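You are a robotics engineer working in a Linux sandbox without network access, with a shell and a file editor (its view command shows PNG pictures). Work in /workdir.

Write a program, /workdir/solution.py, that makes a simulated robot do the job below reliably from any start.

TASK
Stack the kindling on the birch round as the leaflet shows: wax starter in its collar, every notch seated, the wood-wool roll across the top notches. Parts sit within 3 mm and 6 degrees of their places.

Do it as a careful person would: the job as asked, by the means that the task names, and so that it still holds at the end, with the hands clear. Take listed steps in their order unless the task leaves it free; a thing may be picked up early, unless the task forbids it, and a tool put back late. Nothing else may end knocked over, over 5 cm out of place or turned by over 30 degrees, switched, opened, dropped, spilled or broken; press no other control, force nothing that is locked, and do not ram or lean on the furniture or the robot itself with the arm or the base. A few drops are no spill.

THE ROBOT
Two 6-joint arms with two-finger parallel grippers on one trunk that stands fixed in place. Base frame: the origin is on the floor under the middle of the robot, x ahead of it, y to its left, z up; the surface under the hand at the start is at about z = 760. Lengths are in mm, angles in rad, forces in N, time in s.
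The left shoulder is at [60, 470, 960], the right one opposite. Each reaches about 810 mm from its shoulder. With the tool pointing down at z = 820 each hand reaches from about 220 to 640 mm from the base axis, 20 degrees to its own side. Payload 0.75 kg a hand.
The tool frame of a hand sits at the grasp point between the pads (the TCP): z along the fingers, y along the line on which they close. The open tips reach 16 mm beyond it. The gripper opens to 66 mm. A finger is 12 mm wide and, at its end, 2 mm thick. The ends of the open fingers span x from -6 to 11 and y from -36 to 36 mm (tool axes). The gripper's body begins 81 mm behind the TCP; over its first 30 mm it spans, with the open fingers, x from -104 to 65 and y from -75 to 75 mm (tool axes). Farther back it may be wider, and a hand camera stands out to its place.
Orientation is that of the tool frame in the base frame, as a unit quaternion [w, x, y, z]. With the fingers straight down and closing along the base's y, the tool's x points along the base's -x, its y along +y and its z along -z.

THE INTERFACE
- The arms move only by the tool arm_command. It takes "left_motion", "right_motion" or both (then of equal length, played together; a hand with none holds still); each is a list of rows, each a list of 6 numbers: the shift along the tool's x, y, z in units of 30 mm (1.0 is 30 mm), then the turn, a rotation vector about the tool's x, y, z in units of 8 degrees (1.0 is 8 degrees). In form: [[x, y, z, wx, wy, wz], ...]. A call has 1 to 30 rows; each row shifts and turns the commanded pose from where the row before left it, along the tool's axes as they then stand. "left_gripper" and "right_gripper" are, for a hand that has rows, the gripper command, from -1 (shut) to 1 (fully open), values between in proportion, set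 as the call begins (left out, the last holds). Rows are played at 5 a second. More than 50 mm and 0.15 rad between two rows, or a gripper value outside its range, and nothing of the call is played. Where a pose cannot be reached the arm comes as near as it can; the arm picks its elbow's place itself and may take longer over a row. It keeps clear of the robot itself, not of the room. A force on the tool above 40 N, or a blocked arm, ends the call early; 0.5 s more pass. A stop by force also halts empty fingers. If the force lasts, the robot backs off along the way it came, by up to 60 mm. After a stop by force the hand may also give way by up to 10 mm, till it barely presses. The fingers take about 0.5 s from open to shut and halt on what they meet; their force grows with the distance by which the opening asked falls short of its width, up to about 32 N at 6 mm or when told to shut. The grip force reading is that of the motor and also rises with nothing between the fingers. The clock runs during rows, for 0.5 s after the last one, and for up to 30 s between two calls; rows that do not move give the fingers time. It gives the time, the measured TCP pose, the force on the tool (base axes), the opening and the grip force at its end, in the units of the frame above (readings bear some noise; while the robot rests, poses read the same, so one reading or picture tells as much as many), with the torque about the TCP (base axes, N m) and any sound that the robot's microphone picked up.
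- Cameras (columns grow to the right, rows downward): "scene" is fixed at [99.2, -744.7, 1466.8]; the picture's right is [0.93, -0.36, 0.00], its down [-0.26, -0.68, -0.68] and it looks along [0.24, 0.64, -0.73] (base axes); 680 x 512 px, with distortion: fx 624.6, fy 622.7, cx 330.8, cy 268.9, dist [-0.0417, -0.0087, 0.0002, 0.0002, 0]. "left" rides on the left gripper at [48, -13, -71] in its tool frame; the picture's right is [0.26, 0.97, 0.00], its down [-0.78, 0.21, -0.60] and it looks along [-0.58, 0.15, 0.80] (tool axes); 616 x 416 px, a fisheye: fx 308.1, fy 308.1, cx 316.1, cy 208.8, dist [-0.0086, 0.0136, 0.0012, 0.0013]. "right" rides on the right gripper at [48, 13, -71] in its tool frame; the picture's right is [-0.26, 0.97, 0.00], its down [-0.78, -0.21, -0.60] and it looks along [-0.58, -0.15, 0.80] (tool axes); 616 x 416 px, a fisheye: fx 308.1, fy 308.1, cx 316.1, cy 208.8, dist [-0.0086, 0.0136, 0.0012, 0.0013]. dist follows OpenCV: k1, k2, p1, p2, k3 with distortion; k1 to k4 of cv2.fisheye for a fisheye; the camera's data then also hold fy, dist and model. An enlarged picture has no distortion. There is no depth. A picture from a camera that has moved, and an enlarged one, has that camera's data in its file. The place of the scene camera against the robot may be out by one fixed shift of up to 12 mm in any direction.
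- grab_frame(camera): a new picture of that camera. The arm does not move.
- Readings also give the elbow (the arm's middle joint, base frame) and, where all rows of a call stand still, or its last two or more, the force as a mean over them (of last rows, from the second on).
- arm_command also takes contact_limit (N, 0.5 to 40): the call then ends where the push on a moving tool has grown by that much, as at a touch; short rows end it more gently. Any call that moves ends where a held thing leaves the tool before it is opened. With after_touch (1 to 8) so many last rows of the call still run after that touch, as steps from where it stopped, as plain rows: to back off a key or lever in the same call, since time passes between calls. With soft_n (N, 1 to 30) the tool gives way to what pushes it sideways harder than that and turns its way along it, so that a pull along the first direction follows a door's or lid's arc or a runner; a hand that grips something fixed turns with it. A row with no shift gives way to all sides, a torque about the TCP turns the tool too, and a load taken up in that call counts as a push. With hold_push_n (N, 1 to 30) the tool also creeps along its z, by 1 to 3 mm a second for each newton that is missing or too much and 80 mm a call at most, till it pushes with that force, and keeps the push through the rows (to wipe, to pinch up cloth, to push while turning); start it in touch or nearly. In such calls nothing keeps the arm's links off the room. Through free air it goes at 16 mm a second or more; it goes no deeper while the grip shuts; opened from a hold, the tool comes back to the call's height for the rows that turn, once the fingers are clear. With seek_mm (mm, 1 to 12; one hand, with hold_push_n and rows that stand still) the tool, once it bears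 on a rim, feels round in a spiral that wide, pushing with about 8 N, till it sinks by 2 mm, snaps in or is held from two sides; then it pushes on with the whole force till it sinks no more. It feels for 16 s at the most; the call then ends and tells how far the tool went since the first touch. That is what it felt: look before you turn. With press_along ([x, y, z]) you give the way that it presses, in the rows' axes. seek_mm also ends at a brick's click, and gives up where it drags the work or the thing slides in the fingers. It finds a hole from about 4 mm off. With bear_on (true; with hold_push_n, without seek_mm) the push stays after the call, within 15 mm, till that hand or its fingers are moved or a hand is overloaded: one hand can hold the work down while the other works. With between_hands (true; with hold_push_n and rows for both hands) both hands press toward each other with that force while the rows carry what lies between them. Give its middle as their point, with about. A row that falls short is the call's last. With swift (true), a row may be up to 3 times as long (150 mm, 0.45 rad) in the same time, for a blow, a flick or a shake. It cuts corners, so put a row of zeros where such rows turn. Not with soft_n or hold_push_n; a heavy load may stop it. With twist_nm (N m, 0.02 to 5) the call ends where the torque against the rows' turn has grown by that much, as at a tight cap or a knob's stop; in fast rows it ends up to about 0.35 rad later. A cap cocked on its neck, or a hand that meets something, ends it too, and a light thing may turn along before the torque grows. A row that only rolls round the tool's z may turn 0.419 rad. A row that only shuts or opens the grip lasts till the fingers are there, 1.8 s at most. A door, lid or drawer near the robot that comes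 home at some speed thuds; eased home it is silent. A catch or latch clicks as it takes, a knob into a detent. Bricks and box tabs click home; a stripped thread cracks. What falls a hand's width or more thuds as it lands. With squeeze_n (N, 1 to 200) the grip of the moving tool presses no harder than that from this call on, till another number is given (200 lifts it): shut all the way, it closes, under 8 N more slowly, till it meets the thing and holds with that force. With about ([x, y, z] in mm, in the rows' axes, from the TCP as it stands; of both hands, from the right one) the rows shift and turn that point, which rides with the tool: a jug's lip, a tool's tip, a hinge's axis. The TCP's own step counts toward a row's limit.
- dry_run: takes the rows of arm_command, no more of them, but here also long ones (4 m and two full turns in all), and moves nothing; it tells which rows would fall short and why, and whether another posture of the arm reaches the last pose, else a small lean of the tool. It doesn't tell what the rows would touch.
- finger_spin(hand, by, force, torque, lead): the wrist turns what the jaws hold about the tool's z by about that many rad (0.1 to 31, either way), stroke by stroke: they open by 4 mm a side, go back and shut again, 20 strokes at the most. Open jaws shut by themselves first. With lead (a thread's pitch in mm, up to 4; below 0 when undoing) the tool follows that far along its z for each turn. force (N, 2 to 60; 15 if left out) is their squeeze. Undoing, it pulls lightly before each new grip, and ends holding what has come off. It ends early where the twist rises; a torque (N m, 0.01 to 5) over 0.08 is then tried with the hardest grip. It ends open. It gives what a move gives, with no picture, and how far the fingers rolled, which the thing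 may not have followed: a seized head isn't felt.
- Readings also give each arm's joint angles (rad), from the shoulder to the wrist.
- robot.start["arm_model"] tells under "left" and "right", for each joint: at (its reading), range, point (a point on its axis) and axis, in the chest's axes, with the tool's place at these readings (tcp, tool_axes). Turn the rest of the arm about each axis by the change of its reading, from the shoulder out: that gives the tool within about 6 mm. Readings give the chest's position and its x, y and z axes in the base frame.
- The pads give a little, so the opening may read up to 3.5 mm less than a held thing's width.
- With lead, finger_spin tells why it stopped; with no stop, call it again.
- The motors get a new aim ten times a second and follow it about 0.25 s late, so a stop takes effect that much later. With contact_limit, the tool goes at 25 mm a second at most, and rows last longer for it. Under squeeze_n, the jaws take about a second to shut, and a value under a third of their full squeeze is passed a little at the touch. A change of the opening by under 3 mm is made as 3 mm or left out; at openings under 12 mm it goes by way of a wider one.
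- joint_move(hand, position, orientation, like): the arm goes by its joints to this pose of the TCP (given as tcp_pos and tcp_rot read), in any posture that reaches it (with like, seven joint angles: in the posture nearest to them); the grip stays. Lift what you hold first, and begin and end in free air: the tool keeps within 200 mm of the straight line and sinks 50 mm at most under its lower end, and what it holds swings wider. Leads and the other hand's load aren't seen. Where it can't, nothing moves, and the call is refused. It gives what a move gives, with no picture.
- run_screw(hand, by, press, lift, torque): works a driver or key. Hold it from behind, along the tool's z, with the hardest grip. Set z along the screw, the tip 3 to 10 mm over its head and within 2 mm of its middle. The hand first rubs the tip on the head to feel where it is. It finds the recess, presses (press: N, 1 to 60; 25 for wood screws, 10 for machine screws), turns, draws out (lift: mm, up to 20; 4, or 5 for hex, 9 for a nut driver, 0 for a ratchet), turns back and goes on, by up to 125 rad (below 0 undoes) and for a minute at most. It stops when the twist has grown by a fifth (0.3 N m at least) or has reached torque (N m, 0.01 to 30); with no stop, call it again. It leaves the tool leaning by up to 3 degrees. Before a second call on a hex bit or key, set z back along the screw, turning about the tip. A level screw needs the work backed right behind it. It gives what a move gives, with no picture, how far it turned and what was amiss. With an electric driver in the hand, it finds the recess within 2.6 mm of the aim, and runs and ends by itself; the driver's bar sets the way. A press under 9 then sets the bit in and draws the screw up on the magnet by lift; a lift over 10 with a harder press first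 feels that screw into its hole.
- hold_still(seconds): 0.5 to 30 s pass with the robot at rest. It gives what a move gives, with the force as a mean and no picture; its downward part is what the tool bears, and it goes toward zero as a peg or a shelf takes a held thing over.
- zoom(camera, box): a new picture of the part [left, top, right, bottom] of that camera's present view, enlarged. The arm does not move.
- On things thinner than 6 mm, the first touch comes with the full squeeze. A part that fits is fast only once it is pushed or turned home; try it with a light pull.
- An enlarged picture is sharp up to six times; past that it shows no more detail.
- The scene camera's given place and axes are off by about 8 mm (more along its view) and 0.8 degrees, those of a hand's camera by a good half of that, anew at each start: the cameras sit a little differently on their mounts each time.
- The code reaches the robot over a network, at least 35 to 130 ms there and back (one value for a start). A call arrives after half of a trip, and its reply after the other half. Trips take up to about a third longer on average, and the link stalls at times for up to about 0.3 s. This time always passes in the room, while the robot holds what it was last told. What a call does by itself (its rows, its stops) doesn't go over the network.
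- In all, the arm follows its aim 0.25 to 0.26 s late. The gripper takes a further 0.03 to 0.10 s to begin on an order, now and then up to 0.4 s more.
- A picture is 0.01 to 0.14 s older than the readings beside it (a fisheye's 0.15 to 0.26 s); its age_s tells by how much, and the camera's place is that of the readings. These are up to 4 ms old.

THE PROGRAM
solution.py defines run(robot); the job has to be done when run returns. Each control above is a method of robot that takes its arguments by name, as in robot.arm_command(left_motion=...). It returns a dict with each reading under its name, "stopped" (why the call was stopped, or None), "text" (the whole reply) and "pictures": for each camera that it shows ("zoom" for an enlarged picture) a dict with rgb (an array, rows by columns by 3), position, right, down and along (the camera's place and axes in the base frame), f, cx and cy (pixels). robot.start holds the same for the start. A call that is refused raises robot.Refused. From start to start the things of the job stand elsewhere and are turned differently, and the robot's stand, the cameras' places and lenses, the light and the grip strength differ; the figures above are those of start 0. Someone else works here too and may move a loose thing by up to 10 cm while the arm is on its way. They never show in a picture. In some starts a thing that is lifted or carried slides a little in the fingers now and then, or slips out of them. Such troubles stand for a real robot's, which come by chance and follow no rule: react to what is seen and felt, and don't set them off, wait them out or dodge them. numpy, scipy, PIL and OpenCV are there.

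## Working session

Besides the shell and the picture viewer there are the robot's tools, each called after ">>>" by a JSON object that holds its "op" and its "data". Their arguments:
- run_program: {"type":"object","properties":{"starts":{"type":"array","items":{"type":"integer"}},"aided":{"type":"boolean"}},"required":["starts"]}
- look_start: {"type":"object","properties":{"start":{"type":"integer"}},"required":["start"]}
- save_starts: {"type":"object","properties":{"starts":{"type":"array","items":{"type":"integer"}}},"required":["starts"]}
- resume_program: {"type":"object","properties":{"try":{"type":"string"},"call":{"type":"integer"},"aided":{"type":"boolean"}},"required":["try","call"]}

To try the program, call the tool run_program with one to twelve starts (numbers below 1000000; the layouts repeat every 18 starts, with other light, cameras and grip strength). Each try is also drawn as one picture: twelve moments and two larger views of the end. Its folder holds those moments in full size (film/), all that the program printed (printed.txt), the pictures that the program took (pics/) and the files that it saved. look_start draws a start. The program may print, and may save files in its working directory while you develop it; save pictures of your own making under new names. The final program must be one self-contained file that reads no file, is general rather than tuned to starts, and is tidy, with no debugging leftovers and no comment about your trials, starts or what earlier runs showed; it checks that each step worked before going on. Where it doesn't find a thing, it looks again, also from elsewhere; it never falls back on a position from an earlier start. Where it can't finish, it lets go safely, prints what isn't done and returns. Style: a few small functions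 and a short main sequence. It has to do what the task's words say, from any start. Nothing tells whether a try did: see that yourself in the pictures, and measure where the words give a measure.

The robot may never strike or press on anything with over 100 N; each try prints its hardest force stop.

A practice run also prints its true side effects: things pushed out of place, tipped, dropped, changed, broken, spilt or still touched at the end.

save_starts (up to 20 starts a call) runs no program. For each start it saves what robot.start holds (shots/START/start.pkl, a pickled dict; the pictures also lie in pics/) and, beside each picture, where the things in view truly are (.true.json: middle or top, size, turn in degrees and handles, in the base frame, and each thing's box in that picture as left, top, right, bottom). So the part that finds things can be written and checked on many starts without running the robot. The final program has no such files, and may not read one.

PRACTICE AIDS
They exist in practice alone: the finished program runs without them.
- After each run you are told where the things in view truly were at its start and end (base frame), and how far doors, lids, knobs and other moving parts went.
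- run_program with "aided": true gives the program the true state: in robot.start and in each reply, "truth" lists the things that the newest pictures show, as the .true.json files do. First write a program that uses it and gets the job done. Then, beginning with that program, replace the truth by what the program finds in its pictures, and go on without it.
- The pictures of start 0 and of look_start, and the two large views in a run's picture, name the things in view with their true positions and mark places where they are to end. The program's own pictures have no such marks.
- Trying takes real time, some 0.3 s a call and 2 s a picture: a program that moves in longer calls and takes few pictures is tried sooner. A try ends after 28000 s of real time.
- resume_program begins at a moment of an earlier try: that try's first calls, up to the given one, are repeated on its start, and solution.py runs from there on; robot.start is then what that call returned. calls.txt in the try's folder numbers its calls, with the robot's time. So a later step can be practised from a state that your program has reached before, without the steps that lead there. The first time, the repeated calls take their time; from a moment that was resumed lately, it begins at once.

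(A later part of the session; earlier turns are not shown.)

>>> {"op": "run_program", "data": {"starts": [0], "aided": true}}

```text
start 0: the program ran to its end; ended at 3 s after 15 calls; force stops 0; side effects: none; picture: runs/003_start0/film.png
truly, at the start (base frame, mm): birch round middle [388.0, -73.0, 784.0], turned -94.0 degrees; notched oak stick middle [373.0, 317.0, 776.0], turned 177.0 degrees; notched oak stick middle [370.0, -415.0, 776.0], turned -180.0 degrees; notched birch stick middle [370.0, -468.0, 776.0], turned -180.0 degrees; notched birch stick middle [368.0, 211.0, 776.0], turned 177.0 degrees; notched cherry stick middle [371.0, 264.0, 776.0], turned 177.0 degrees; notched cherry stick middle [370.0, -309.0, 776.0], turned -180.0 degrees; notched pine stick middle [370.0, -362.0, 776.0], turned -180.0 degrees; notched pine stick middle [366.0, 158.0, 776.0], turned 177.0 degrees; wax starter middle [333.0, 103.0, 777.0], turned 87.0 degrees; wood-wool roll middle [370.0, -254.0, 779.0], turned 90.0 degrees; green kindling tray middle [368.0, 209.0, 765.0], turned -93.0 degrees; black kindling tray middle [370.0, -360.0, 765.0], turned -90.0 degrees; kindling leaflet middle [648.0, -92.0, 893.0], turned -85.0 degrees; teaspoon middle [590.0, -440.0, 767.0], turned 170.0 degrees
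truly, at the end (base frame, mm): birch round middle [388.0, -73.0, 784.0], turned -94.0 degrees; notched oak stick middle [373.0, 317.0, 776.0], turned 177.0 degrees; notched oak stick middle [370.0, -415.0, 776.0], turned -180.0 degrees; notched birch stick middle [370.0, -468.0, 776.0], turned -180.0 degrees; notched birch stick middle [368.0, 211.0, 776.0], turned 177.0 degrees; notched cherry stick middle [371.0, 264.0, 776.0], turned 177.0 degrees; notched cherry stick middle [370.0, -309.0, 776.0], turned -180.0 degrees; notched pine stick middle [370.0, -362.0, 776.0], turned -180.0 degrees; notched pine stick middle [366.0, 158.0, 776.0], turned 177.0 degrees; wax starter middle [333.0, 103.0, 777.0], turned 87.0 degrees; wood-wool roll middle [370.0, -254.0, 779.0], turned 90.0 degrees; green kindling tray middle [368.0, 209.0, 765.0], turned -93.0 degrees; black kindling tray middle [370.0, -360.0, 765.0], turned -90.0 degrees; kindling leaflet middle [648.0, -92.0, 893.0], turned -85.0 degrees; teaspoon middle [590.0, -440.0, 767.0], turned 170.0 degrees
[-0.2514,  0.9678,  0.0148]), 'down': array([0.7809, 0.1938, 0.5939]), 'along': array([ 0.5719,  0.1609, -0.8044]), 'f': 710.7, 'cx': 603.8, 'cy': 586.3, 'age_s': 0.218, 'rgb': (616, 616, 3)} 2.31 times; it has an f, cx and cy of its own
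[{'name': 'birch round', 'centre': [388.0, -73.0, 784.0], 'size': [228.0, 228.0, 48.0], 'yaw': -94.0, 'tilt': 0, 'foot_top_z': [760.0, 808.0]}, {'name': 'notched oak stick', 'centre': [373.0, 317.0, 776.0], 'size': [182.0, 20.0, 22.0], 'yaw': 177.0, 'tilt': 0, 'foot_top_z': [765.0, 787.0]}, {'name': 'notched oak stick', 'centre': [370.0, -415.0, 776.0], 'size': [182.0, 20.0, 22.0], 'yaw': -180.0, 'tilt': 0, 'foot_top_z': [765.0, 787.0]}, {'name': 'notched birch stick', 'centre': [370.0, -468.0, 776.0], 'size': [164.0, 20.0, 22.0], 'yaw': -180.0, 'tilt': 0, 'foot_top_z': [765.0, 787.0]}, {'name': 'notched birch stick', 'centre': [368.0, 211.0, 776.0], 'size': [164.0, 20.0, 22.0], 'yaw': 177.0, 'tilt': 0, 'foot_top_z': [765.0, 787.0]}, {'name': 'notched cherry stick', 'centre': [371.0, 264.0, 776.0], 'size': [146.0, 20.0, 22.0], 'yaw': 177.0, 'tilt': 0, 'foot_top_z': [765.0, 787.0]}, {'name': 'notched cherry stick', 'centre': [370.0, -309.0, 776.0], 'size': [146.0, 20.0, 22.0], 'yaw': -180.0, 'tilt': 0, 'foot_top_z': [765.0, 787.0]}, {'name': 'notched pine stick', 'centre': [370.0, -362.0, 776.0], 'size': [128.0, 20.0, 22.0], 'yaw': -180.0, 'tilt': 0, 'foot_top_z': [765.0, 787.0]}, {'name': 'notched pine stick', 'centre': [366.0, 158.0, 776.0], 'size': [128.0, 20.0, 22.0], 'yaw': 177.0, 'tilt': 0, 'foot_top_z': [765.0, 787.0]}, {'name': 'wax starter', 'centre': [333.0, 103.0, 777.0], 'size': [40.0, 40.0, 24.0], 'yaw': 87.0, 'tilt': 0, 'foot_top_z': [765.0, 789.0]}, {'name': 'wood-wool roll', 'centre': [370.0, -254.0, 779.0], 'size': [27.0, 90.0, 27.0], 'yaw': 90.0, 'tilt': 0, 'foot_top_z': [765.0, 792.0]}, {'name': 'green kindling tray', 'centre': [368.0, 209.0, 765.0], 'size': [280.0, 215.0, 11.0], 'yaw': -93.0, 'tilt': 0, 'foot_top_z': [760.0, 771.0]}, {'name': 'black kindling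 tray', 'centre': [370.0, -360.0, 765.0], 'size': [280.0, 215.0, 11.0], 'yaw': -90.0, 'tilt': 0, 'foot_top_z': [760.0, 771.0]}, {'name': 'kindling leaflet', 'centre': [648.0, -92.0, 893.0], 'size': [420.0, 193.0, 265.0], 'yaw': -85.0, 'tilt': 0, 'foot_top_z': [760.0, 1025.0]}, {'name': 'teaspoon', 'centre': [590.0, -440.0, 767.0], 'size': [140.0, 29.0, 14.0], 'yaw': 170.0, 'tilt': 0, 'foot_top_z': [760.0, 774.0], 'handles': [[609.0, -443.0, 767.0]]}]
```

```bash
cd /workdir; ls -R runs/003_start0; cat runs/003_start0/calls.txt; cut -c1-400 runs/003_start0/printed.txt | head -20
```

```text
runs/003_start0:
calls.txt
film
film.png
pics
printed.txt
solution.py
z_green.png
z_l.png
z_leaf.png
z_leafA.png
z_leafB.png
z_leafC.png
z_leafD.png
z_leafE.png
z_leafF.png
z_leafG.png
z_r.png
z_round.png
z_st2.png
z_st3.png
z_sticks.png

runs/003_start0/film:
00_0s.png
01_0s.png
02_0s.png
03_0s.png
04_0s.png
05_0s.png
06_3s.png
07_3s.png
08_3s.png
09_3s.png
10_3s.png
11_3s.png

runs/003_start0/pics:
000_left.json
000_left.png
000_right.json
000_right.png
000_scene.json
000_scene.png
001_zoom.json
001_zoom.png
002_zoom.json
002_zoom.png
003_zoom.json
003_zoom.png
004_zoom.json
004_zoom.png
005_zoom.json
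005_zoom.png
006_zoom.json
006_zoom.png
007_zoom.json
007_zoom.png
008_zoom.json
008_zoom.png
009_zoom.json
009_zoom.png
010_zoom.json
010_zoom.png
011_zoom.json
011_zoom.png
012_zoom.json
012_zoom.png
013_zoom.json
013_zoom.png
014_zoom.json
014_zoom.png
015_zoom.json
015_zoom.png
1 0.1 s zoom
2 0.2 s zoom
3 0.4 s zoom
4 0.6 s zoom
5 0.8 s zoom
6 1.0 s zoom
7 1.2 s zoom
8 1.4 s zoom
9 1.6 s zoom
10 1.8 s zoom
11 2.0 s zoom
12 2.2 s zoom
13 2.5 s zoom
14 2.7 s zoom
15 2.9 s zoom
leafA {'position': array([  99.2, -744.7, 1466.8]), 'right': array([ 0.9348, -0.3552,  0.    ]), 'down': array([-0.2599, -0.684 , -0.6817]), 'along': array([ 0.2421,  0.6372, -0.7317]), 'f': 2828.8, 'cx': -411.4, 'cy': 1146.0, 'age_s': 0.031, 'rgb': (513, 680, 3)} 4.53 times; it has an f, cx and cy of its own
leafB {'position': array([  99.2, -744.7, 1466.8]), 'right': array([ 0.9348, -0.3552,  0.    ]), 'down': array([-0.2599, -0.684 , -0.6817]), 'along': array([ 0.2421,  0.6372, -0.7317]), 'f': 2831.0, 'cx': -687.3, 'cy': 964.4, 'age_s': 0.044, 'rgb': (513, 680, 3)} 4.53 times; it has an f, cx and cy of its own
leafC {'position': array([  99.2, -744.7, 1466.8]), 'right': array([ 0.9348, -0.3552,  0.    ]), 'down': array([-0.2599, -0.684 , -0.6817]), 'along': array([ 0.2421,  0.6372, -0.7317]), 'f': 2833.1, 'cx': -966.4, 'cy': 782.5, 'age_s': 0.023, 'rgb': (513, 680, 3)} 4.54 times; it has an f, cx and cy of its own
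leafD {'position': array([  99.2, -744.7, 1466.8]), 'right': array([ 0.9348, -0.3552,  0.    ]), 'down': array([-0.2599, -0.684 , -0.6817]), 'along': array([ 0.2421,  0.6372, -0.7317]), 'f': 3145.0, 'cx': -340.6, 'cy': 1013.6, 'age_s': 0.023, 'rgb': (513, 680, 3)} 5.04 times; it has an f, cx and cy of its own
leafE {'position': array([  99.2, -744.7, 1466.8]), 'right': array([ 0.9348, -0.3552,  0.    ]), 'down': array([-0.2599, -0.684 , -0.6817]), 'along': array([ 0.2421,  0.6372, -0.7317]), 'f': 2630.9, 'cx': -398.8, 'cy': 677.6, 'age_s': 0.045, 'rgb': (513, 680, 3)} 4.21 times; it has an f, cx and cy of its own
leafF {'position': array([  99.2, -744.7, 1466.8]), 'right': array([ 0.9348, -0.3552,  0.    ]), 'down': array([-0.2599, -0.684 , -0.6817]), 'along': array([ 0.2421,  0.6372, -0.7317]), 'f': 2870.7, 'cx': -698.9, 'cy': 554.2, 'age_s': 0.045, 'rgb': (513, 680, 3)} 4.60 times; it has an f, cx and cy of its own
leafG {'position': array([  99.2, -744.7, 1466.8]), 'right': array([ 0.9348, -0.3552,  0.    ]), 'down': array([-0.2599, -0.684 , -0.6817]), 'along': array([ 0.2421,  0.6372, -0.7317]), 'f': 3169.3, 'cx': -702.9, 'cy': 353.8, 'age_s': 0.034, 'rgb': (513, 680, 3)} 5.07 times; it has an f, cx and cy of its own
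leaf {'position': array([  99.2, -744.7, 1466.8]), 'right': array([ 0.9348, -0.3552,  0.    ]), 'down': array([-0.2599, -0.684 , -0.6817]), 'along': array([ 0.2421,  0.6372, -0.7317]), 'f': 976.1, 'cx': 103.7, 'cy': 432.0, 'age_s': 0.023, 'rgb': (513, 680, 3)} 1.56 times; it has an f, cx and cy of its own
round {'position': array([  99.2, -744.7, 1466.8]), 'right': array([ 0.9348, -0.3552,  0.    ]), 'down': array([-0.2599, -0.684 , -0.6817]), 'along': array([ 0.2421,  0.6372, -0.7317]), 'f': 2452.4, 'cx': 215.1, 'cy': 410.3, 'age_s': 0.046, 'rgb': (513, 680, 3)} 3.93 times; it has an f, cx and cy of its own
sticks {'position': array([  99.2, -744.7, 1466.8]), 'right': array([ 0.9348, -0.3552,  0.    ]), 'down': array([-0.2599, -0.684 , -0.6817]), 'along': array([ 0.2421,  0.6372, -0.7317]), 'f': 1577.9, 'cx': 22.8, 'cy': -53.5, 'age_s': 0.045, 'rgb': (513, 680, 3)} 2.53 times; it has an f, cx and cy of its own
st2 {'position': array([  99.2, -744.7, 1466.8]), 'right': array([ 0.9348, -0.3552,  0.    ]), 'down': array([-0.2599, -0.684 , -0.6817]), 'along': array([ 0.2421,  0.6372, -0.7317]), 'f': 2329.0, 'cx': -146.4, 'cy': -350.7, 'age_s': 0.031, 'rgb': (513, 680, 3)} 3.73 times; it has an f, cx and cy of its own
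st3 {'position': array([  99.2, -744.7, 1466.8]), 'right': array([ 0.9348, -0.3552,  0.    ]), 'down': array([-0.2599, -0.684 , -0.6817]), 'along': array([ 0.2421,  0.6372, -0.7317]), 'f': 2647.9, 'cx': -39.9, 'cy': -89.7, 'age_s': 0.017, 'rgb': (513, 680, 3)} 4.24 times; it has an f, cx and cy of its own
green {'position': array([  99.2, -744.7, 1466.8]), 'right': array([ 0.9348, -0.3552,  0.    ]), 'down': array([-0.2599, -0.684 , -0.6817]), 'along': array([ 0.2421,  0.6372, -0.7317]), 'f': 3018.8, 'cx': 513.7, 'cy': 896.0, 'age_s': 0.013, 'rgb': (513, 680, 3)} 4.83 times; it has an f, cx and cy of its own
{'position': array([ 288.6, -235.9, 1167.4]), 'right': array([ 0.2539,  0.9672, -0.0095]), 'down': array([ 0.7811, -0.1991,  0.5919]), 'along': array([ 0.5705, -0.1576, -0.806 ]), 'f': 986.9, 'cx': 453.1, 'cy': 739.1, 'age_s': 0.199, 'rgb': (616, 616, 3)} 3.20 times; it has an f, cx and cy of its own
{'position': array([ 237.2,   32.3, 1115.3]), 'right': array([-0.2514,  0.9678,  0.0148]), 'down': array([0.7809, 0.1938, 0.5939]), 'along': array([ 0.5719,  0.1609, -0.8044]), 'f': 710.7, 'cx': 603.8, 'cy': 586.3, 'age_s': 0.218, 'rgb': (616, 616, 3)} 2.31 times; it has an f, cx and cy of its own
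[{'name': 'birch round', 'centre': [388.0, -73.0, 784.0], 'size': [228.0, 228.0, 48.0], 'yaw': -94.0, 'tilt': 0, 'foot_top_z': [760.0, 808.0]}, {'name': 'notched oak stick', 'centre': [373.0, 317.0, 776.0], 'size': [182.0, 20.0, 22.0], 'yaw': 177.0, 'tilt': 0, 'foot_top_z': [765.0, 787.0]}, {'name': 'notched oak stick', 'centre': [370.0, -415.0, 776.0], 'size': [182.0, 20.0, 22.0], 'yaw': -180.0, 
```

View /workdir/runs/003_start0/film.png

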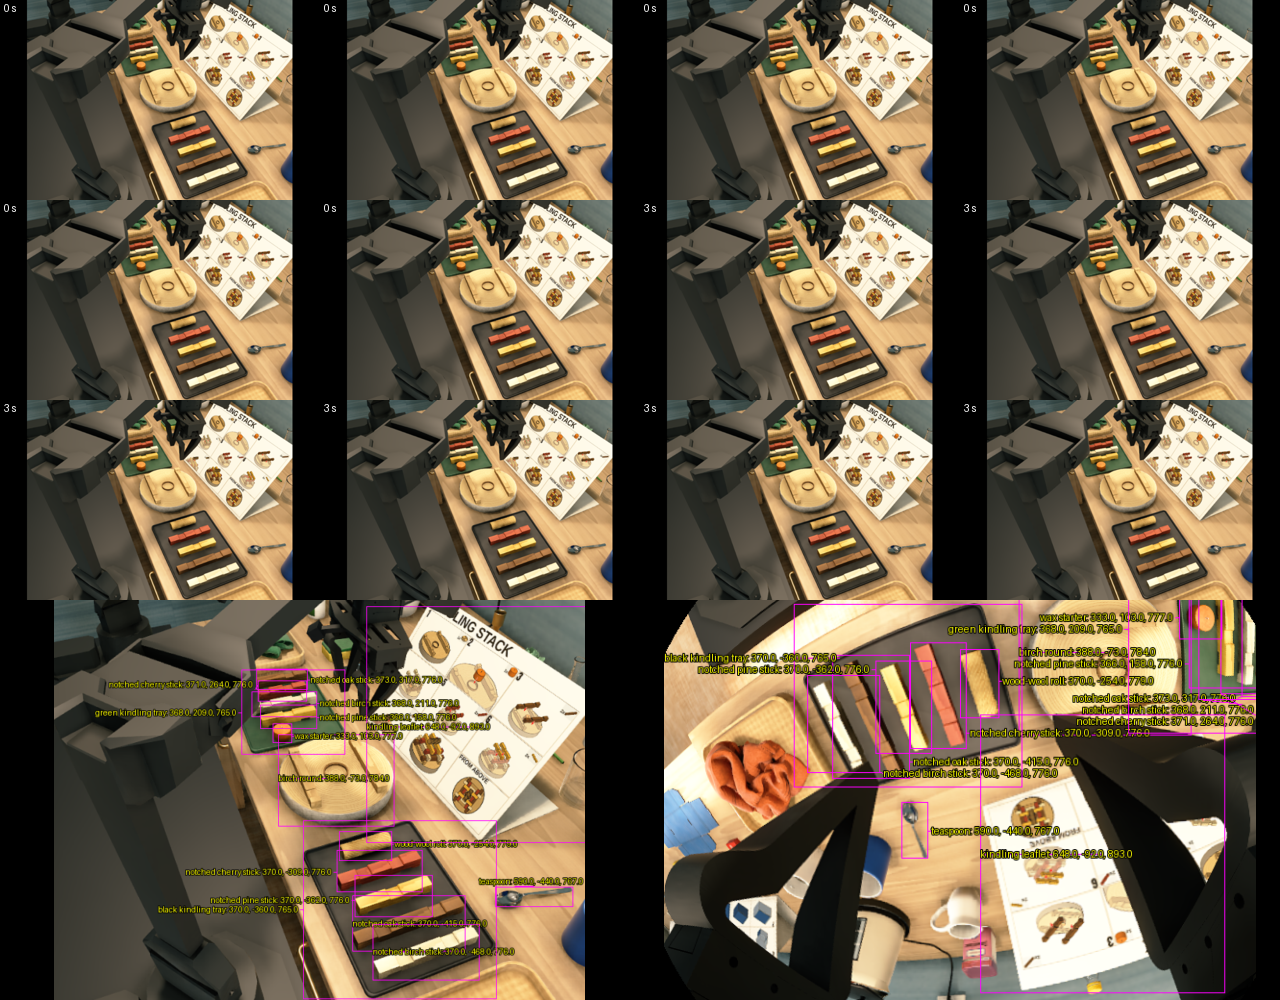

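```bash
cd /workdir; cat > mont.py <<'E'
import sys
from PIL import Image
def mont(files,out,cols=3,scale=1.0):
    ims=[Image.open(f).convert('RGB') if isinstance(f,str) else Image.fromarray(f) for f in files]
    if scale!=1: ims=[i.resize((int(i.width*scale),int(i.height*scale)),Image.LANCZOS) for i in ims]
    w=max(i.width for i in ims);h=max(i.height for i in ims)
    rows=(len(ims)+cols-1)//cols
    W=Image.new('RGB',(w*cols,h*rows))
    for k,i in enumerate(ims): W.paste(i,((k%cols)*w,(k//cols)*h))
    W.save(out)
if __name__=='__main__':
    mont(sys.argv[4:],sys.argv[1],int(sys.argv[2]),float(sys.argv[3]))
E
cd runs/003_start0; python3 ../../mont.py ../../pics/m1.png 3 1 z_leafA.png z_leafB.png z_leafC.png z_leafE.png z_leafF.png z_leafG.png;  python3 ../../mont.py ../../pics/m2.png 3 1 z_round.png z_st2.png z_st3.png z_green.png z_r.png z_l.png
```

```text
(no output)
```

View /workdir/pics/m1.png

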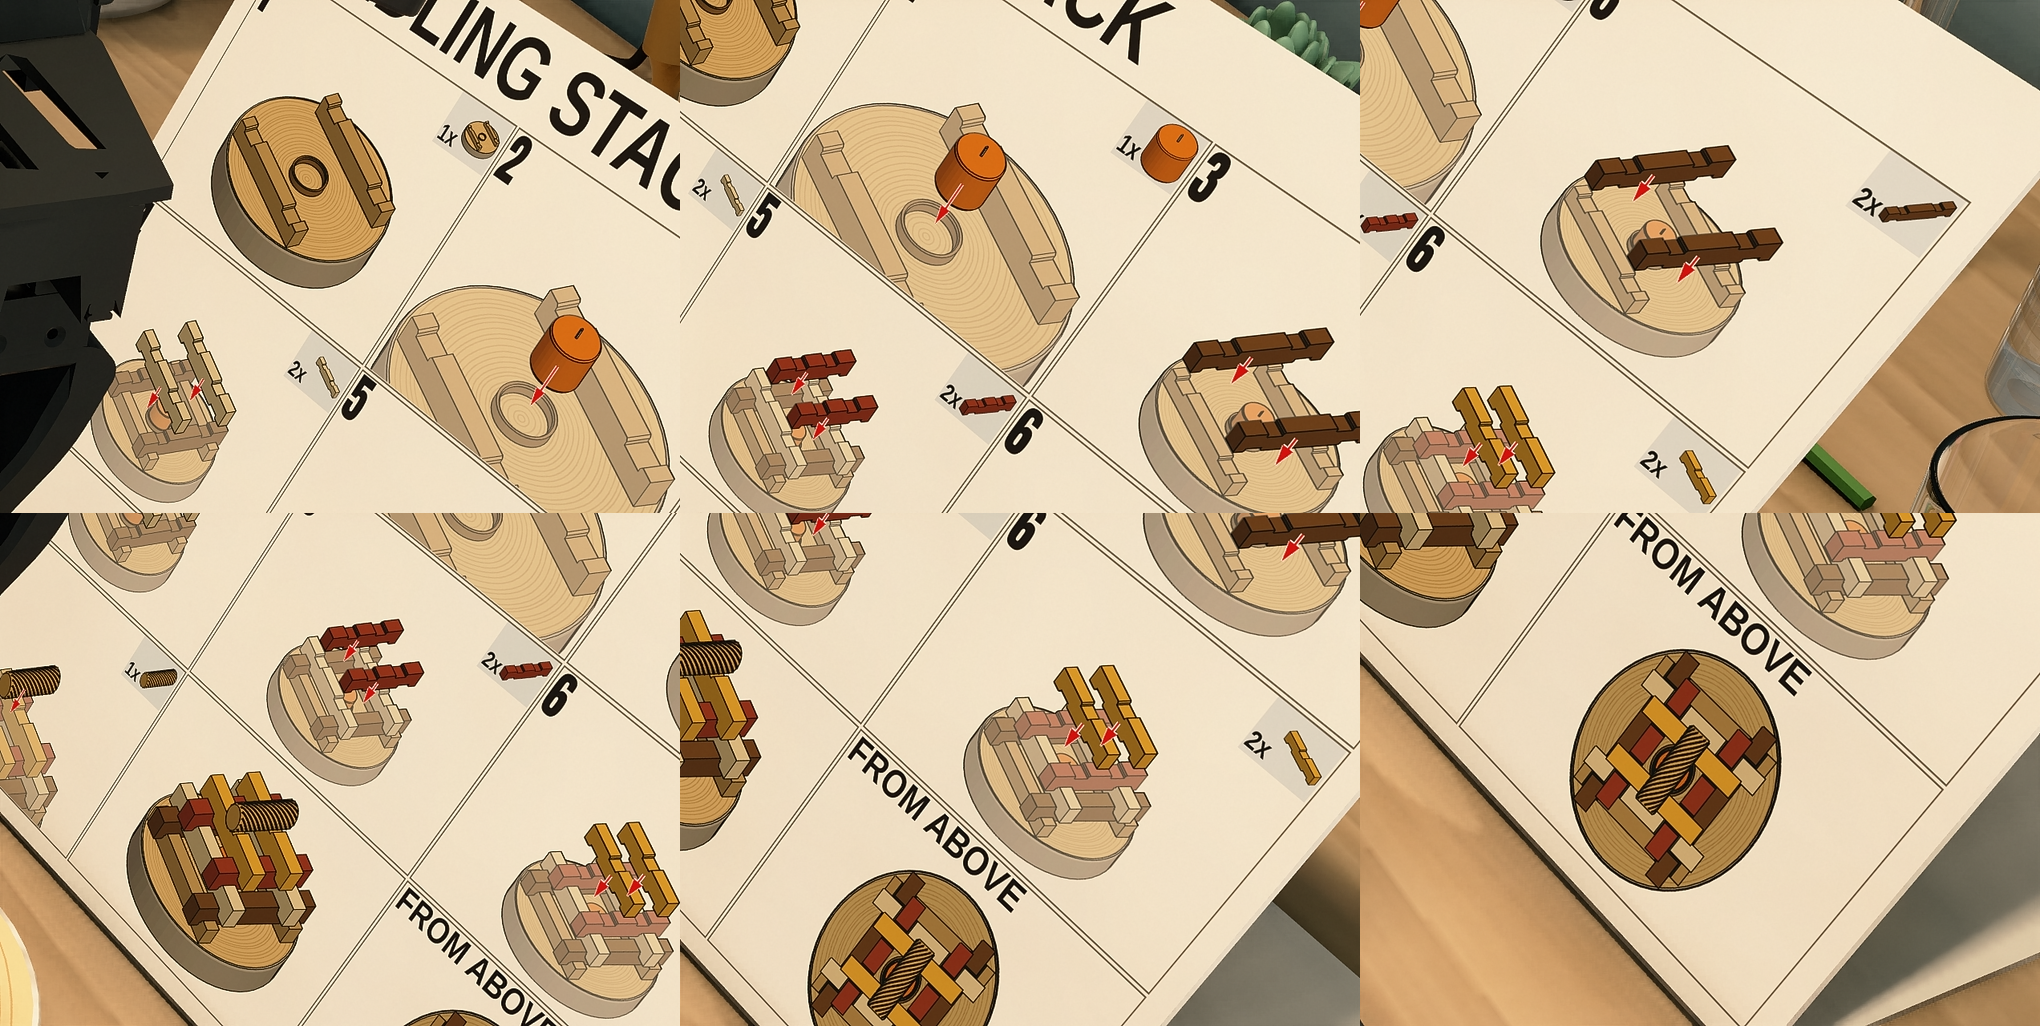

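View /workdir/pics/m2.png

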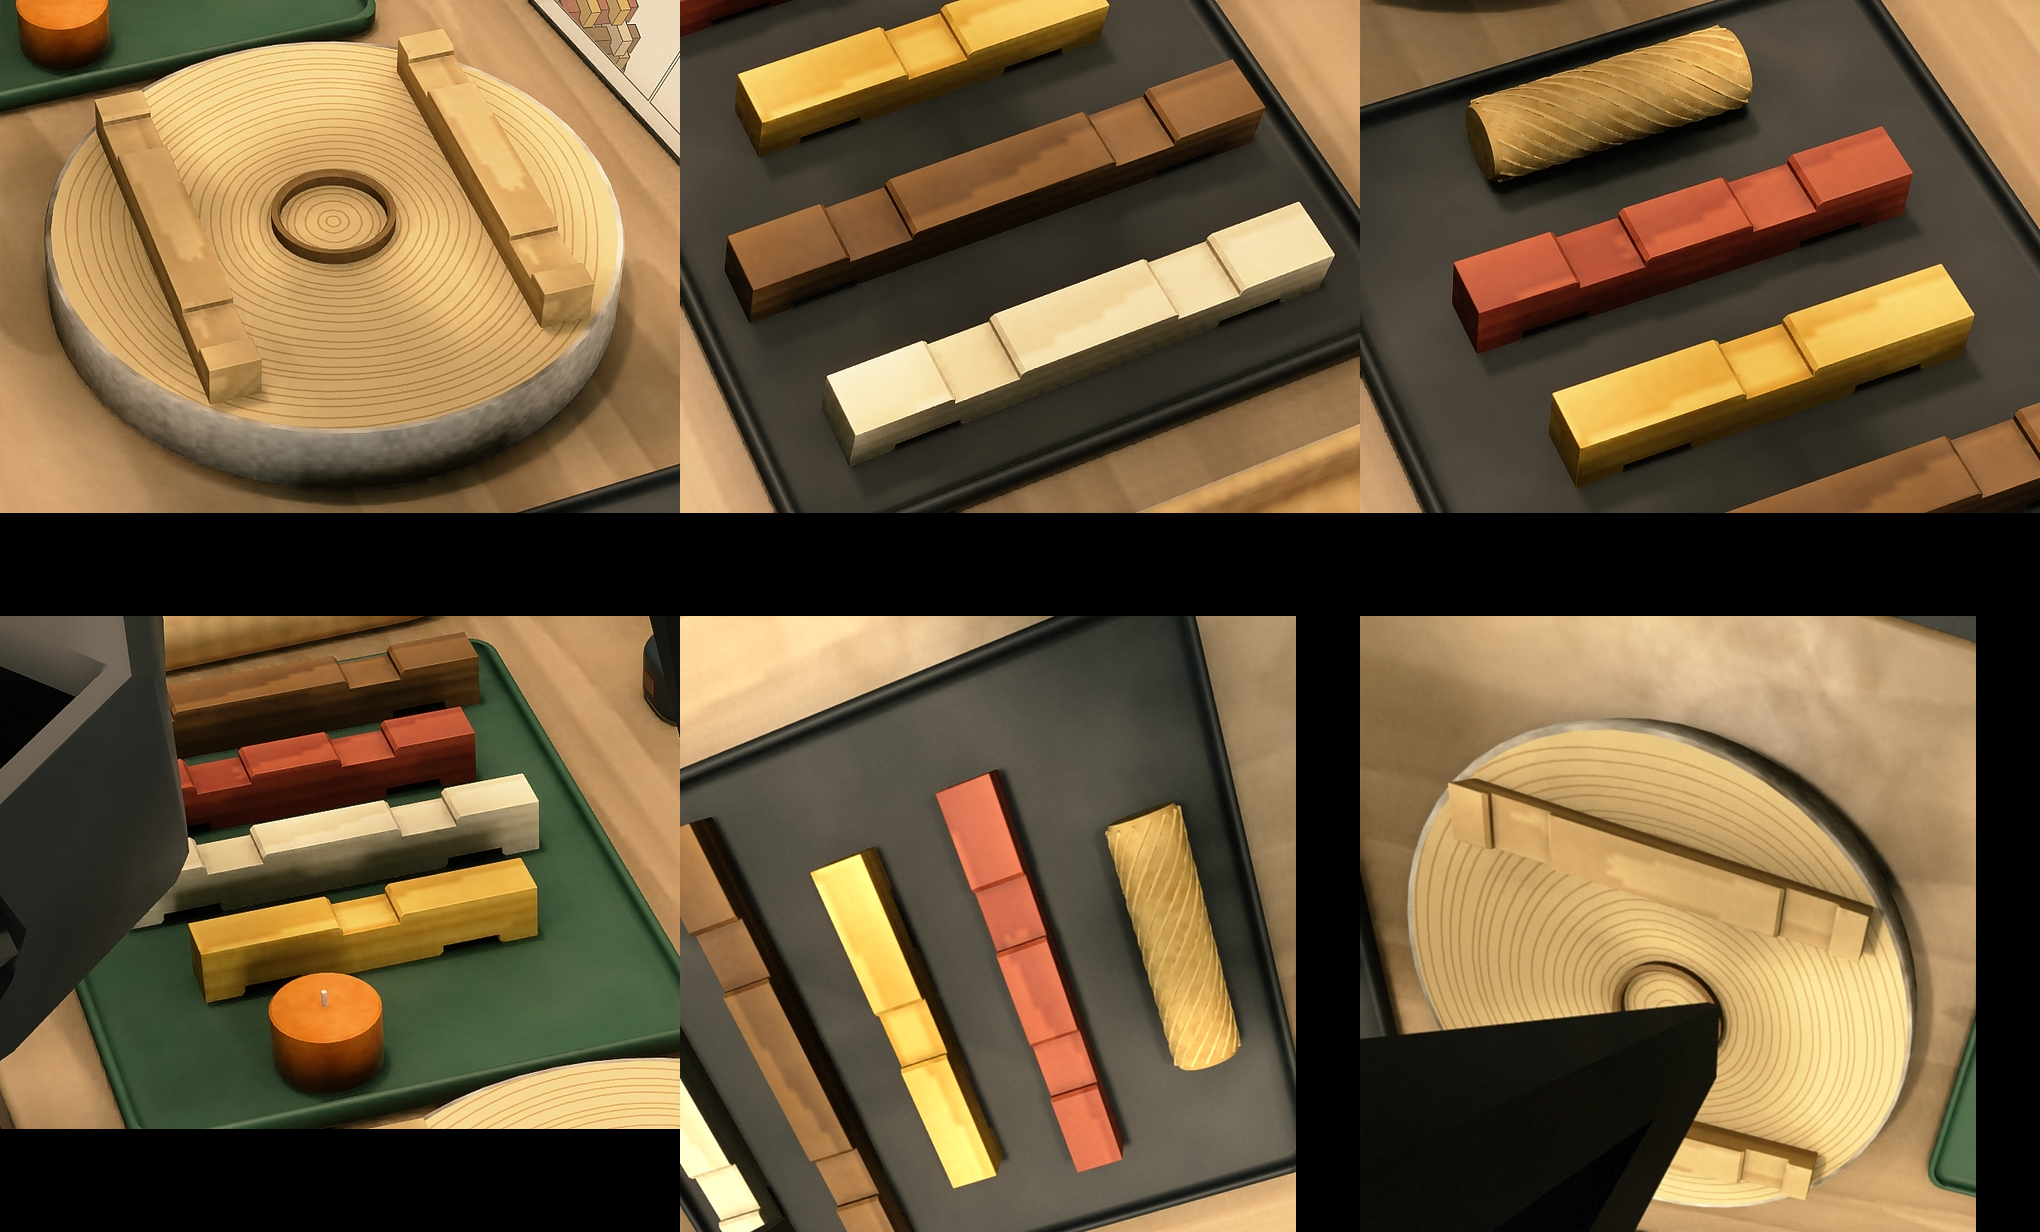

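```bash
cd /workdir; python3 mont.py pics/m1.png 3 1 shots/{6,7,10,13,16,17}/pics/000_scene.png; python3 mont.py pics/m2.png 3 1 shots/{3,8,13}/pics/000_left.png shots/{3,8,13}/pics/000_right.png
```

```text
(no output)
```

View /workdir/pics/m1.png

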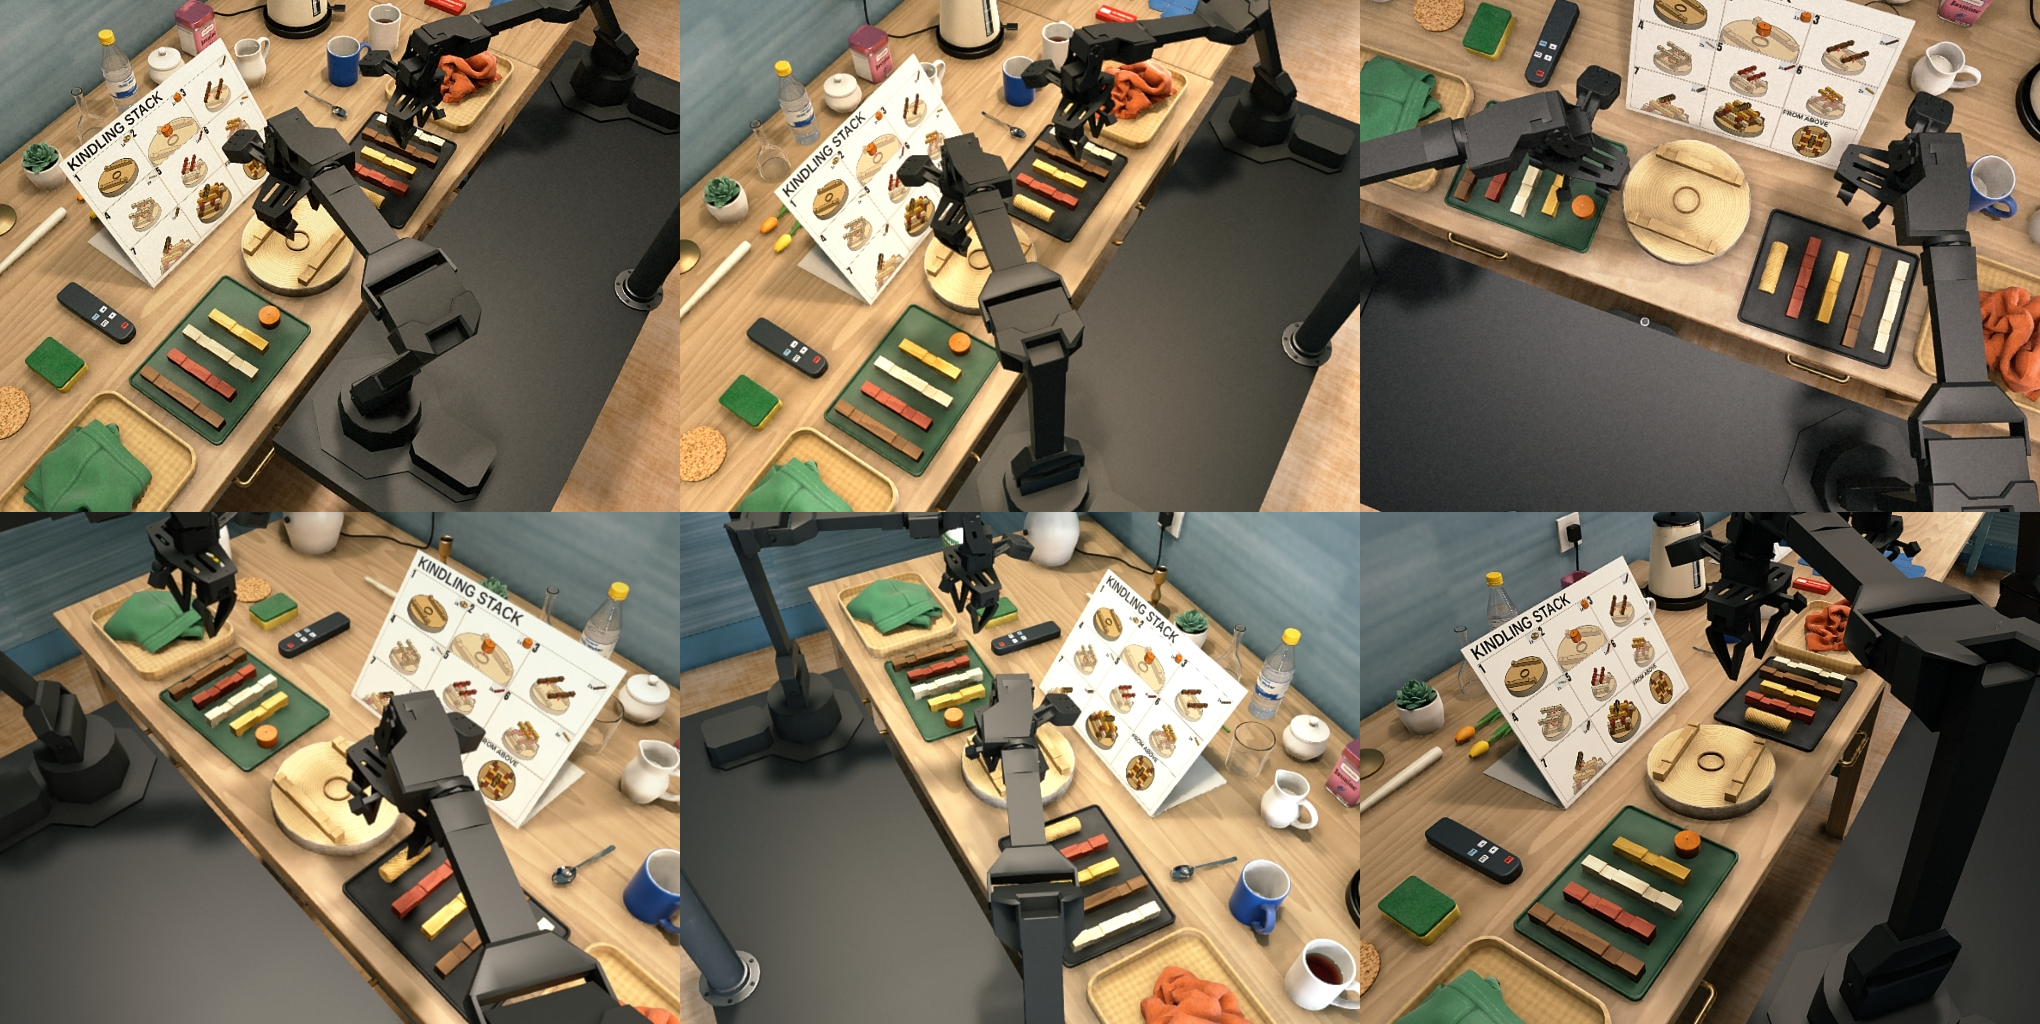

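View /workdir/pics/m2.png

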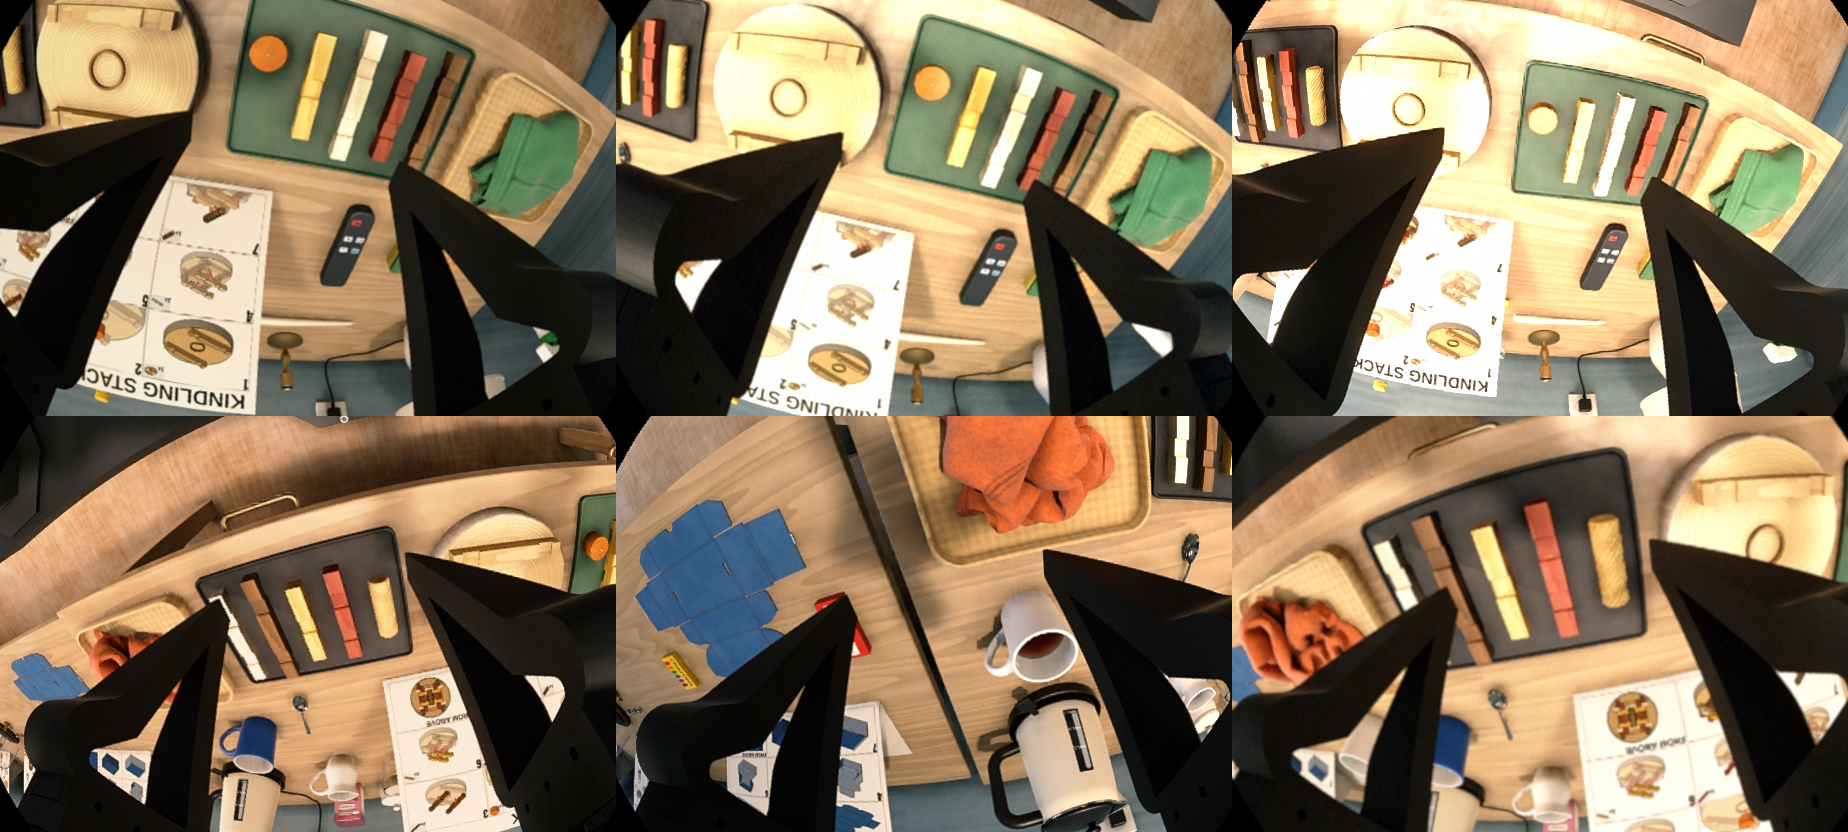

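```bash
cd /workdir; cat > solution.py <<'E'
import numpy as np, time
from scipy.spatial.transform import Rotation as Rot
np.set_printoptions(precision=2,suppress=True,linewidth=200)
def pose(r,h):
    q=r[h+'_tcp_rot']; return np.array(r[h+'_tcp_pos']),Rot.from_quat([q[1],q[2],q[3],q[0]])
DOWN=Rot.from_matrix(np.diag([-1.,1,-1]))
def rows(p0,R0,p1,R1,n):
    out=[];rv=(R0.inv()*R1).as_rotvec()/n;R=R0
    for i in range(n):
        out.append(list(R.inv().apply((p1-p0)/n)/30)+list(np.degrees(rv)/8));R=R*Rot.from_rotvec(rv)
    return [[float(v) for v in r] for r in out]
def run(robot):
    r=robot.start
    p,R=pose(r,'left')
    for z in [900,870,860,850,840,830,820]:
        for x in [100]:
            d=robot.dry_run(left_motion=rows(p,R,np.array([x,100,z]),DOWN,1))
            print(x,z,d['text'])
    for tgt in [(400,-20,820),(400,-40,820),(370,-60,800),(460,20,850),(480,40,900),(300,-80,800)]:
        d=robot.dry_run(left_motion=rows(p,R,np.array(tgt),DOWN,1))
        print(tgt,d['text'])
    print(d.keys())
    def show(tag,r,cmd):
        q,Q=pose(r,'left'); print(tag,'t',r['time'],'pos',q,'err',q-cmd,'rot',np.degrees((Q*DOWN.inv()).as_rotvec()),'F',r['left_wrist_force'],r['stopped'],list(r['pictures'].keys()))
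    cmd=np.array([340,150,900.])
    t=time.time()
    r=robot.arm_command(left_motion=rows(p,R,cmd,DOWN,10)); show('go',r,cmd); print(r['text'],time.time()-t)
    for i in range(3):
        r=robot.arm_command(left_motion=[[0]*6]); show('zero',r,cmd)
    r=robot.hold_still(seconds=1); show('hold',r,cmd)
    for ax in range(3):
        for s in [1,1,1,1,1,1,-1,-1,-1,-1,-1,-1]:
            d=np.zeros(3); d[ax]=s*1.5
            r=robot.arm_command(left_motion=rows(cmd,DOWN,cmd+d,DOWN,1)); cmd=cmd+d; show(f'ax{ax} {s}',r,cmd)
    print(time.time()-t)
E
```

```text
(no output)
```

>>> {"op": "run_program", "data": {"starts": [0]}}

```text
start 0: the program ran to its end; ended at 34 s after 54 calls; force stops 0; side effects: none; picture: runs/004_start0/film.png
truly, at the start (base frame, mm): birch round middle [388.0, -73.0, 784.0], turned -94.0 degrees; notched oak stick middle [373.0, 317.0, 776.0], turned 177.0 degrees; notched oak stick middle [370.0, -415.0, 776.0], turned -180.0 degrees; notched birch stick middle [370.0, -468.0, 776.0], turned -180.0 degrees; notched birch stick middle [368.0, 211.0, 776.0], turned 177.0 degrees; notched cherry stick middle [371.0, 264.0, 776.0], turned 177.0 degrees; notched cherry stick middle [370.0, -309.0, 776.0], turned -180.0 degrees; notched pine stick middle [370.0, -362.0, 776.0], turned -180.0 degrees; notched pine stick middle [366.0, 158.0, 776.0], turned 177.0 degrees; wax starter middle [333.0, 103.0, 777.0], turned 87.0 degrees; wood-wool roll middle [370.0, -254.0, 779.0], turned 90.0 degrees; green kindling tray middle [368.0, 209.0, 765.0], turned -93.0 degrees; black kindling tray middle [370.0, -360.0, 765.0], turned -90.0 degrees; kindling leaflet middle [648.0, -92.0, 893.0], turned -85.0 degrees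; teaspoon middle [590.0, -440.0, 767.0], turned 170.0 degrees
truly, at the end (base frame, mm): birch round middle [388.0, -73.0, 784.0], turned -94.0 degrees; notched oak stick middle [373.0, 317.0, 776.0], turned 177.0 degrees; notched oak stick middle [370.0, -415.0, 776.0], turned -180.0 degrees; notched birch stick middle [370.0, -468.0, 776.0], turned -180.0 degrees; notched birch stick middle [368.0, 211.0, 776.0], turned 177.0 degrees; notched cherry stick middle [371.0, 264.0, 776.0], turned 177.0 degrees; notched cherry stick middle [370.0, -309.0, 776.0], turned -180.0 degrees; notched pine stick middle [370.0, -362.0, 776.0], turned -180.0 degrees; notched pine stick middle [366.0, 158.0, 776.0], turned 177.0 degrees; wax starter middle [333.0, 103.0, 777.0], turned 87.0 degrees; wood-wool roll middle [370.0, -254.0, 779.0], turned 90.0 degrees; green kindling tray middle [368.0, 209.0, 765.0], turned -93.0 degrees; left table drawer middle [410.0, 300.0, 650.0], slid to 0.0 (shut 0.0, open 330.0); television remote middle [619.0, 280.0, 772.0], turned -180.0 degrees; black kindling tray middle [370.0, -360.0, 765.0], turned -90.0 degrees; sponge middle [600.0, 400.0, 776.0]
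truly, parts that move: left table drawer slides from 0 (shut) to 330 (open) mm: 0 at the start, 0 to 0 on the way, 0 at the end
t 17.5 pos [338.5 151.3 894.9] err [-1.5 -1.7 -5.1] rot [0.34 0.69 0.  ] F [4.4, -5.9, -0.7] None []
ax1 1 t 18.2 pos [338.4 152.5 894.9] err [-1.6 -2.  -5.1] rot [0.46 0.8  0.11] F [5.8, -6.4, -0.9] None []
ax1 1 t 19.0 pos [338.6 154.8 895.1] err [-1.4 -1.2 -4.9] rot [0.46 0.8  0.11] F [5.3, -6.2, -0.9] None []
ax1 1 t 19.7 pos [339.1 155.6 895.4] err [-0.9 -1.9 -4.6] rot [0.46 0.8  0.11] F [5.2, -6.3, -1.1] None []
ax1 1 t 20.5 pos [338.9 157.4 894.4] err [-1.1 -1.6 -5.6] rot [0.46 0.8  0.11] F [4.7, -5.9, -1.2] None []
ax1 -1 t 21.2 pos [338.9 157.9 894.9] err [-1.1  0.4 -5.1] rot [0.46 0.8  0.23] F [3.3, -3.4, -1.2] None []
ax1 -1 t 22.0 pos [338.8 157.4 895.2] err [-1.2  1.4 -4.8] rot [0.46 0.69 0.23] F [0.3, 0.2, -2.5] None []
ax1 -1 t 22.8 pos [339.2 156.2 896.2] err [-0.8  1.7 -3.8] rot [0.23 0.57 0.11] F [-0.3, 1.0, -1.9] None []
ax1 -1 t 23.5 pos [339.8 155.3 897.4] err [-0.2  2.3 -2.6] rot [0.11 0.46 0.11] F [-0.8, 2.3, -3.2] None []
ax1 -1 t 24.3 pos [339.4 153.7 898.3] err [-0.6  2.2 -1.7] rot [0.   0.34 0.11] F [-2.0, 2.6, -1.9] None []
ax1 -1 t 25.0 pos [339.1 151.5 900.2] err [-0.9  1.5  0.2] rot [-0.11  0.34  0.  ] F [-2.7, 3.6, -1.9] None []
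ax2 1 t 25.8 pos [339.3 150.8 901. ] err [-0.7  0.8 -0.5] rot [-0.23  0.23  0.  ] F [-2.6, 3.0, -1.5] None []
ax2 1 t 26.5 pos [339.2 150.9 901.1] err [-0.8  0.9 -1.9] rot [-0.11  0.34  0.  ] F [-2.5, 3.0, -1.3] None []
ax2 1 t 27.3 pos [339.2 150.6 902.3] err [-0.8  0.6 -2.2] rot [0.   0.34 0.  ] F [-2.7, 1.8, -1.7] None []
ax2 1 t 28.1 pos [339.1 150.8 903.1] err [-0.9  0.8 -2.9] rot [0.   0.34 0.  ] F [-2.3, 1.9, -1.2] None []
ax2 1 t 28.9 pos [338.7 151.2 903.2] err [-1.3  1.2 -4.3] rot [0.11 0.46 0.  ] F [0.3, -0.2, -2.2] None []
ax2 1 t 29.6 pos [338.8 151.2 903.8] err [-1.2  1.2 -5.2] rot [0.23 0.57 0.  ] F [-0.1, 1.7, -2.0] None []
ax2 -1 t 30.4 pos [338.8 151.2 904. ] err [-1.2  1.2 -3.5] rot [0.23 0.57 0.  ] F [-0.3, -0.2, -1.3] None []
ax2 -1 t 31.1 pos [338.9 151.1 904.1] err [-1.1  1.1 -1.9] rot [0.23 0.57 0.  ] F [0.2, -1.0, -1.4] None []
ax2 -1 t 31.9 pos [339.3 150.4 904.2] err [-0.7  0.4 -0.3] rot [0.   0.34 0.  ] F [0.9, -0.2, 0.8] None []
ax2 -1 t 32.7 pos [339.8 149.9 904.2] err [-0.2 -0.1  1.2] rot [-0.23  0.34  0.  ] F [0.5, -1.3, 1.7] None []
ax2 -1 t 33.4 pos [340.3 149.3 904.1] err [ 0.3 -0.7  2.6] rot [-0.34  0.11  0.  ] F [2.9, -1.8, 1.8] None []
ax2 -1 t 34.2 pos [340.4 149.2 903.3] err [ 0.4 -0.8  3.3] rot [-0.34  0.    0.  ] F [2.4, -1.8, 2.1] None []
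30.162224531173706
```

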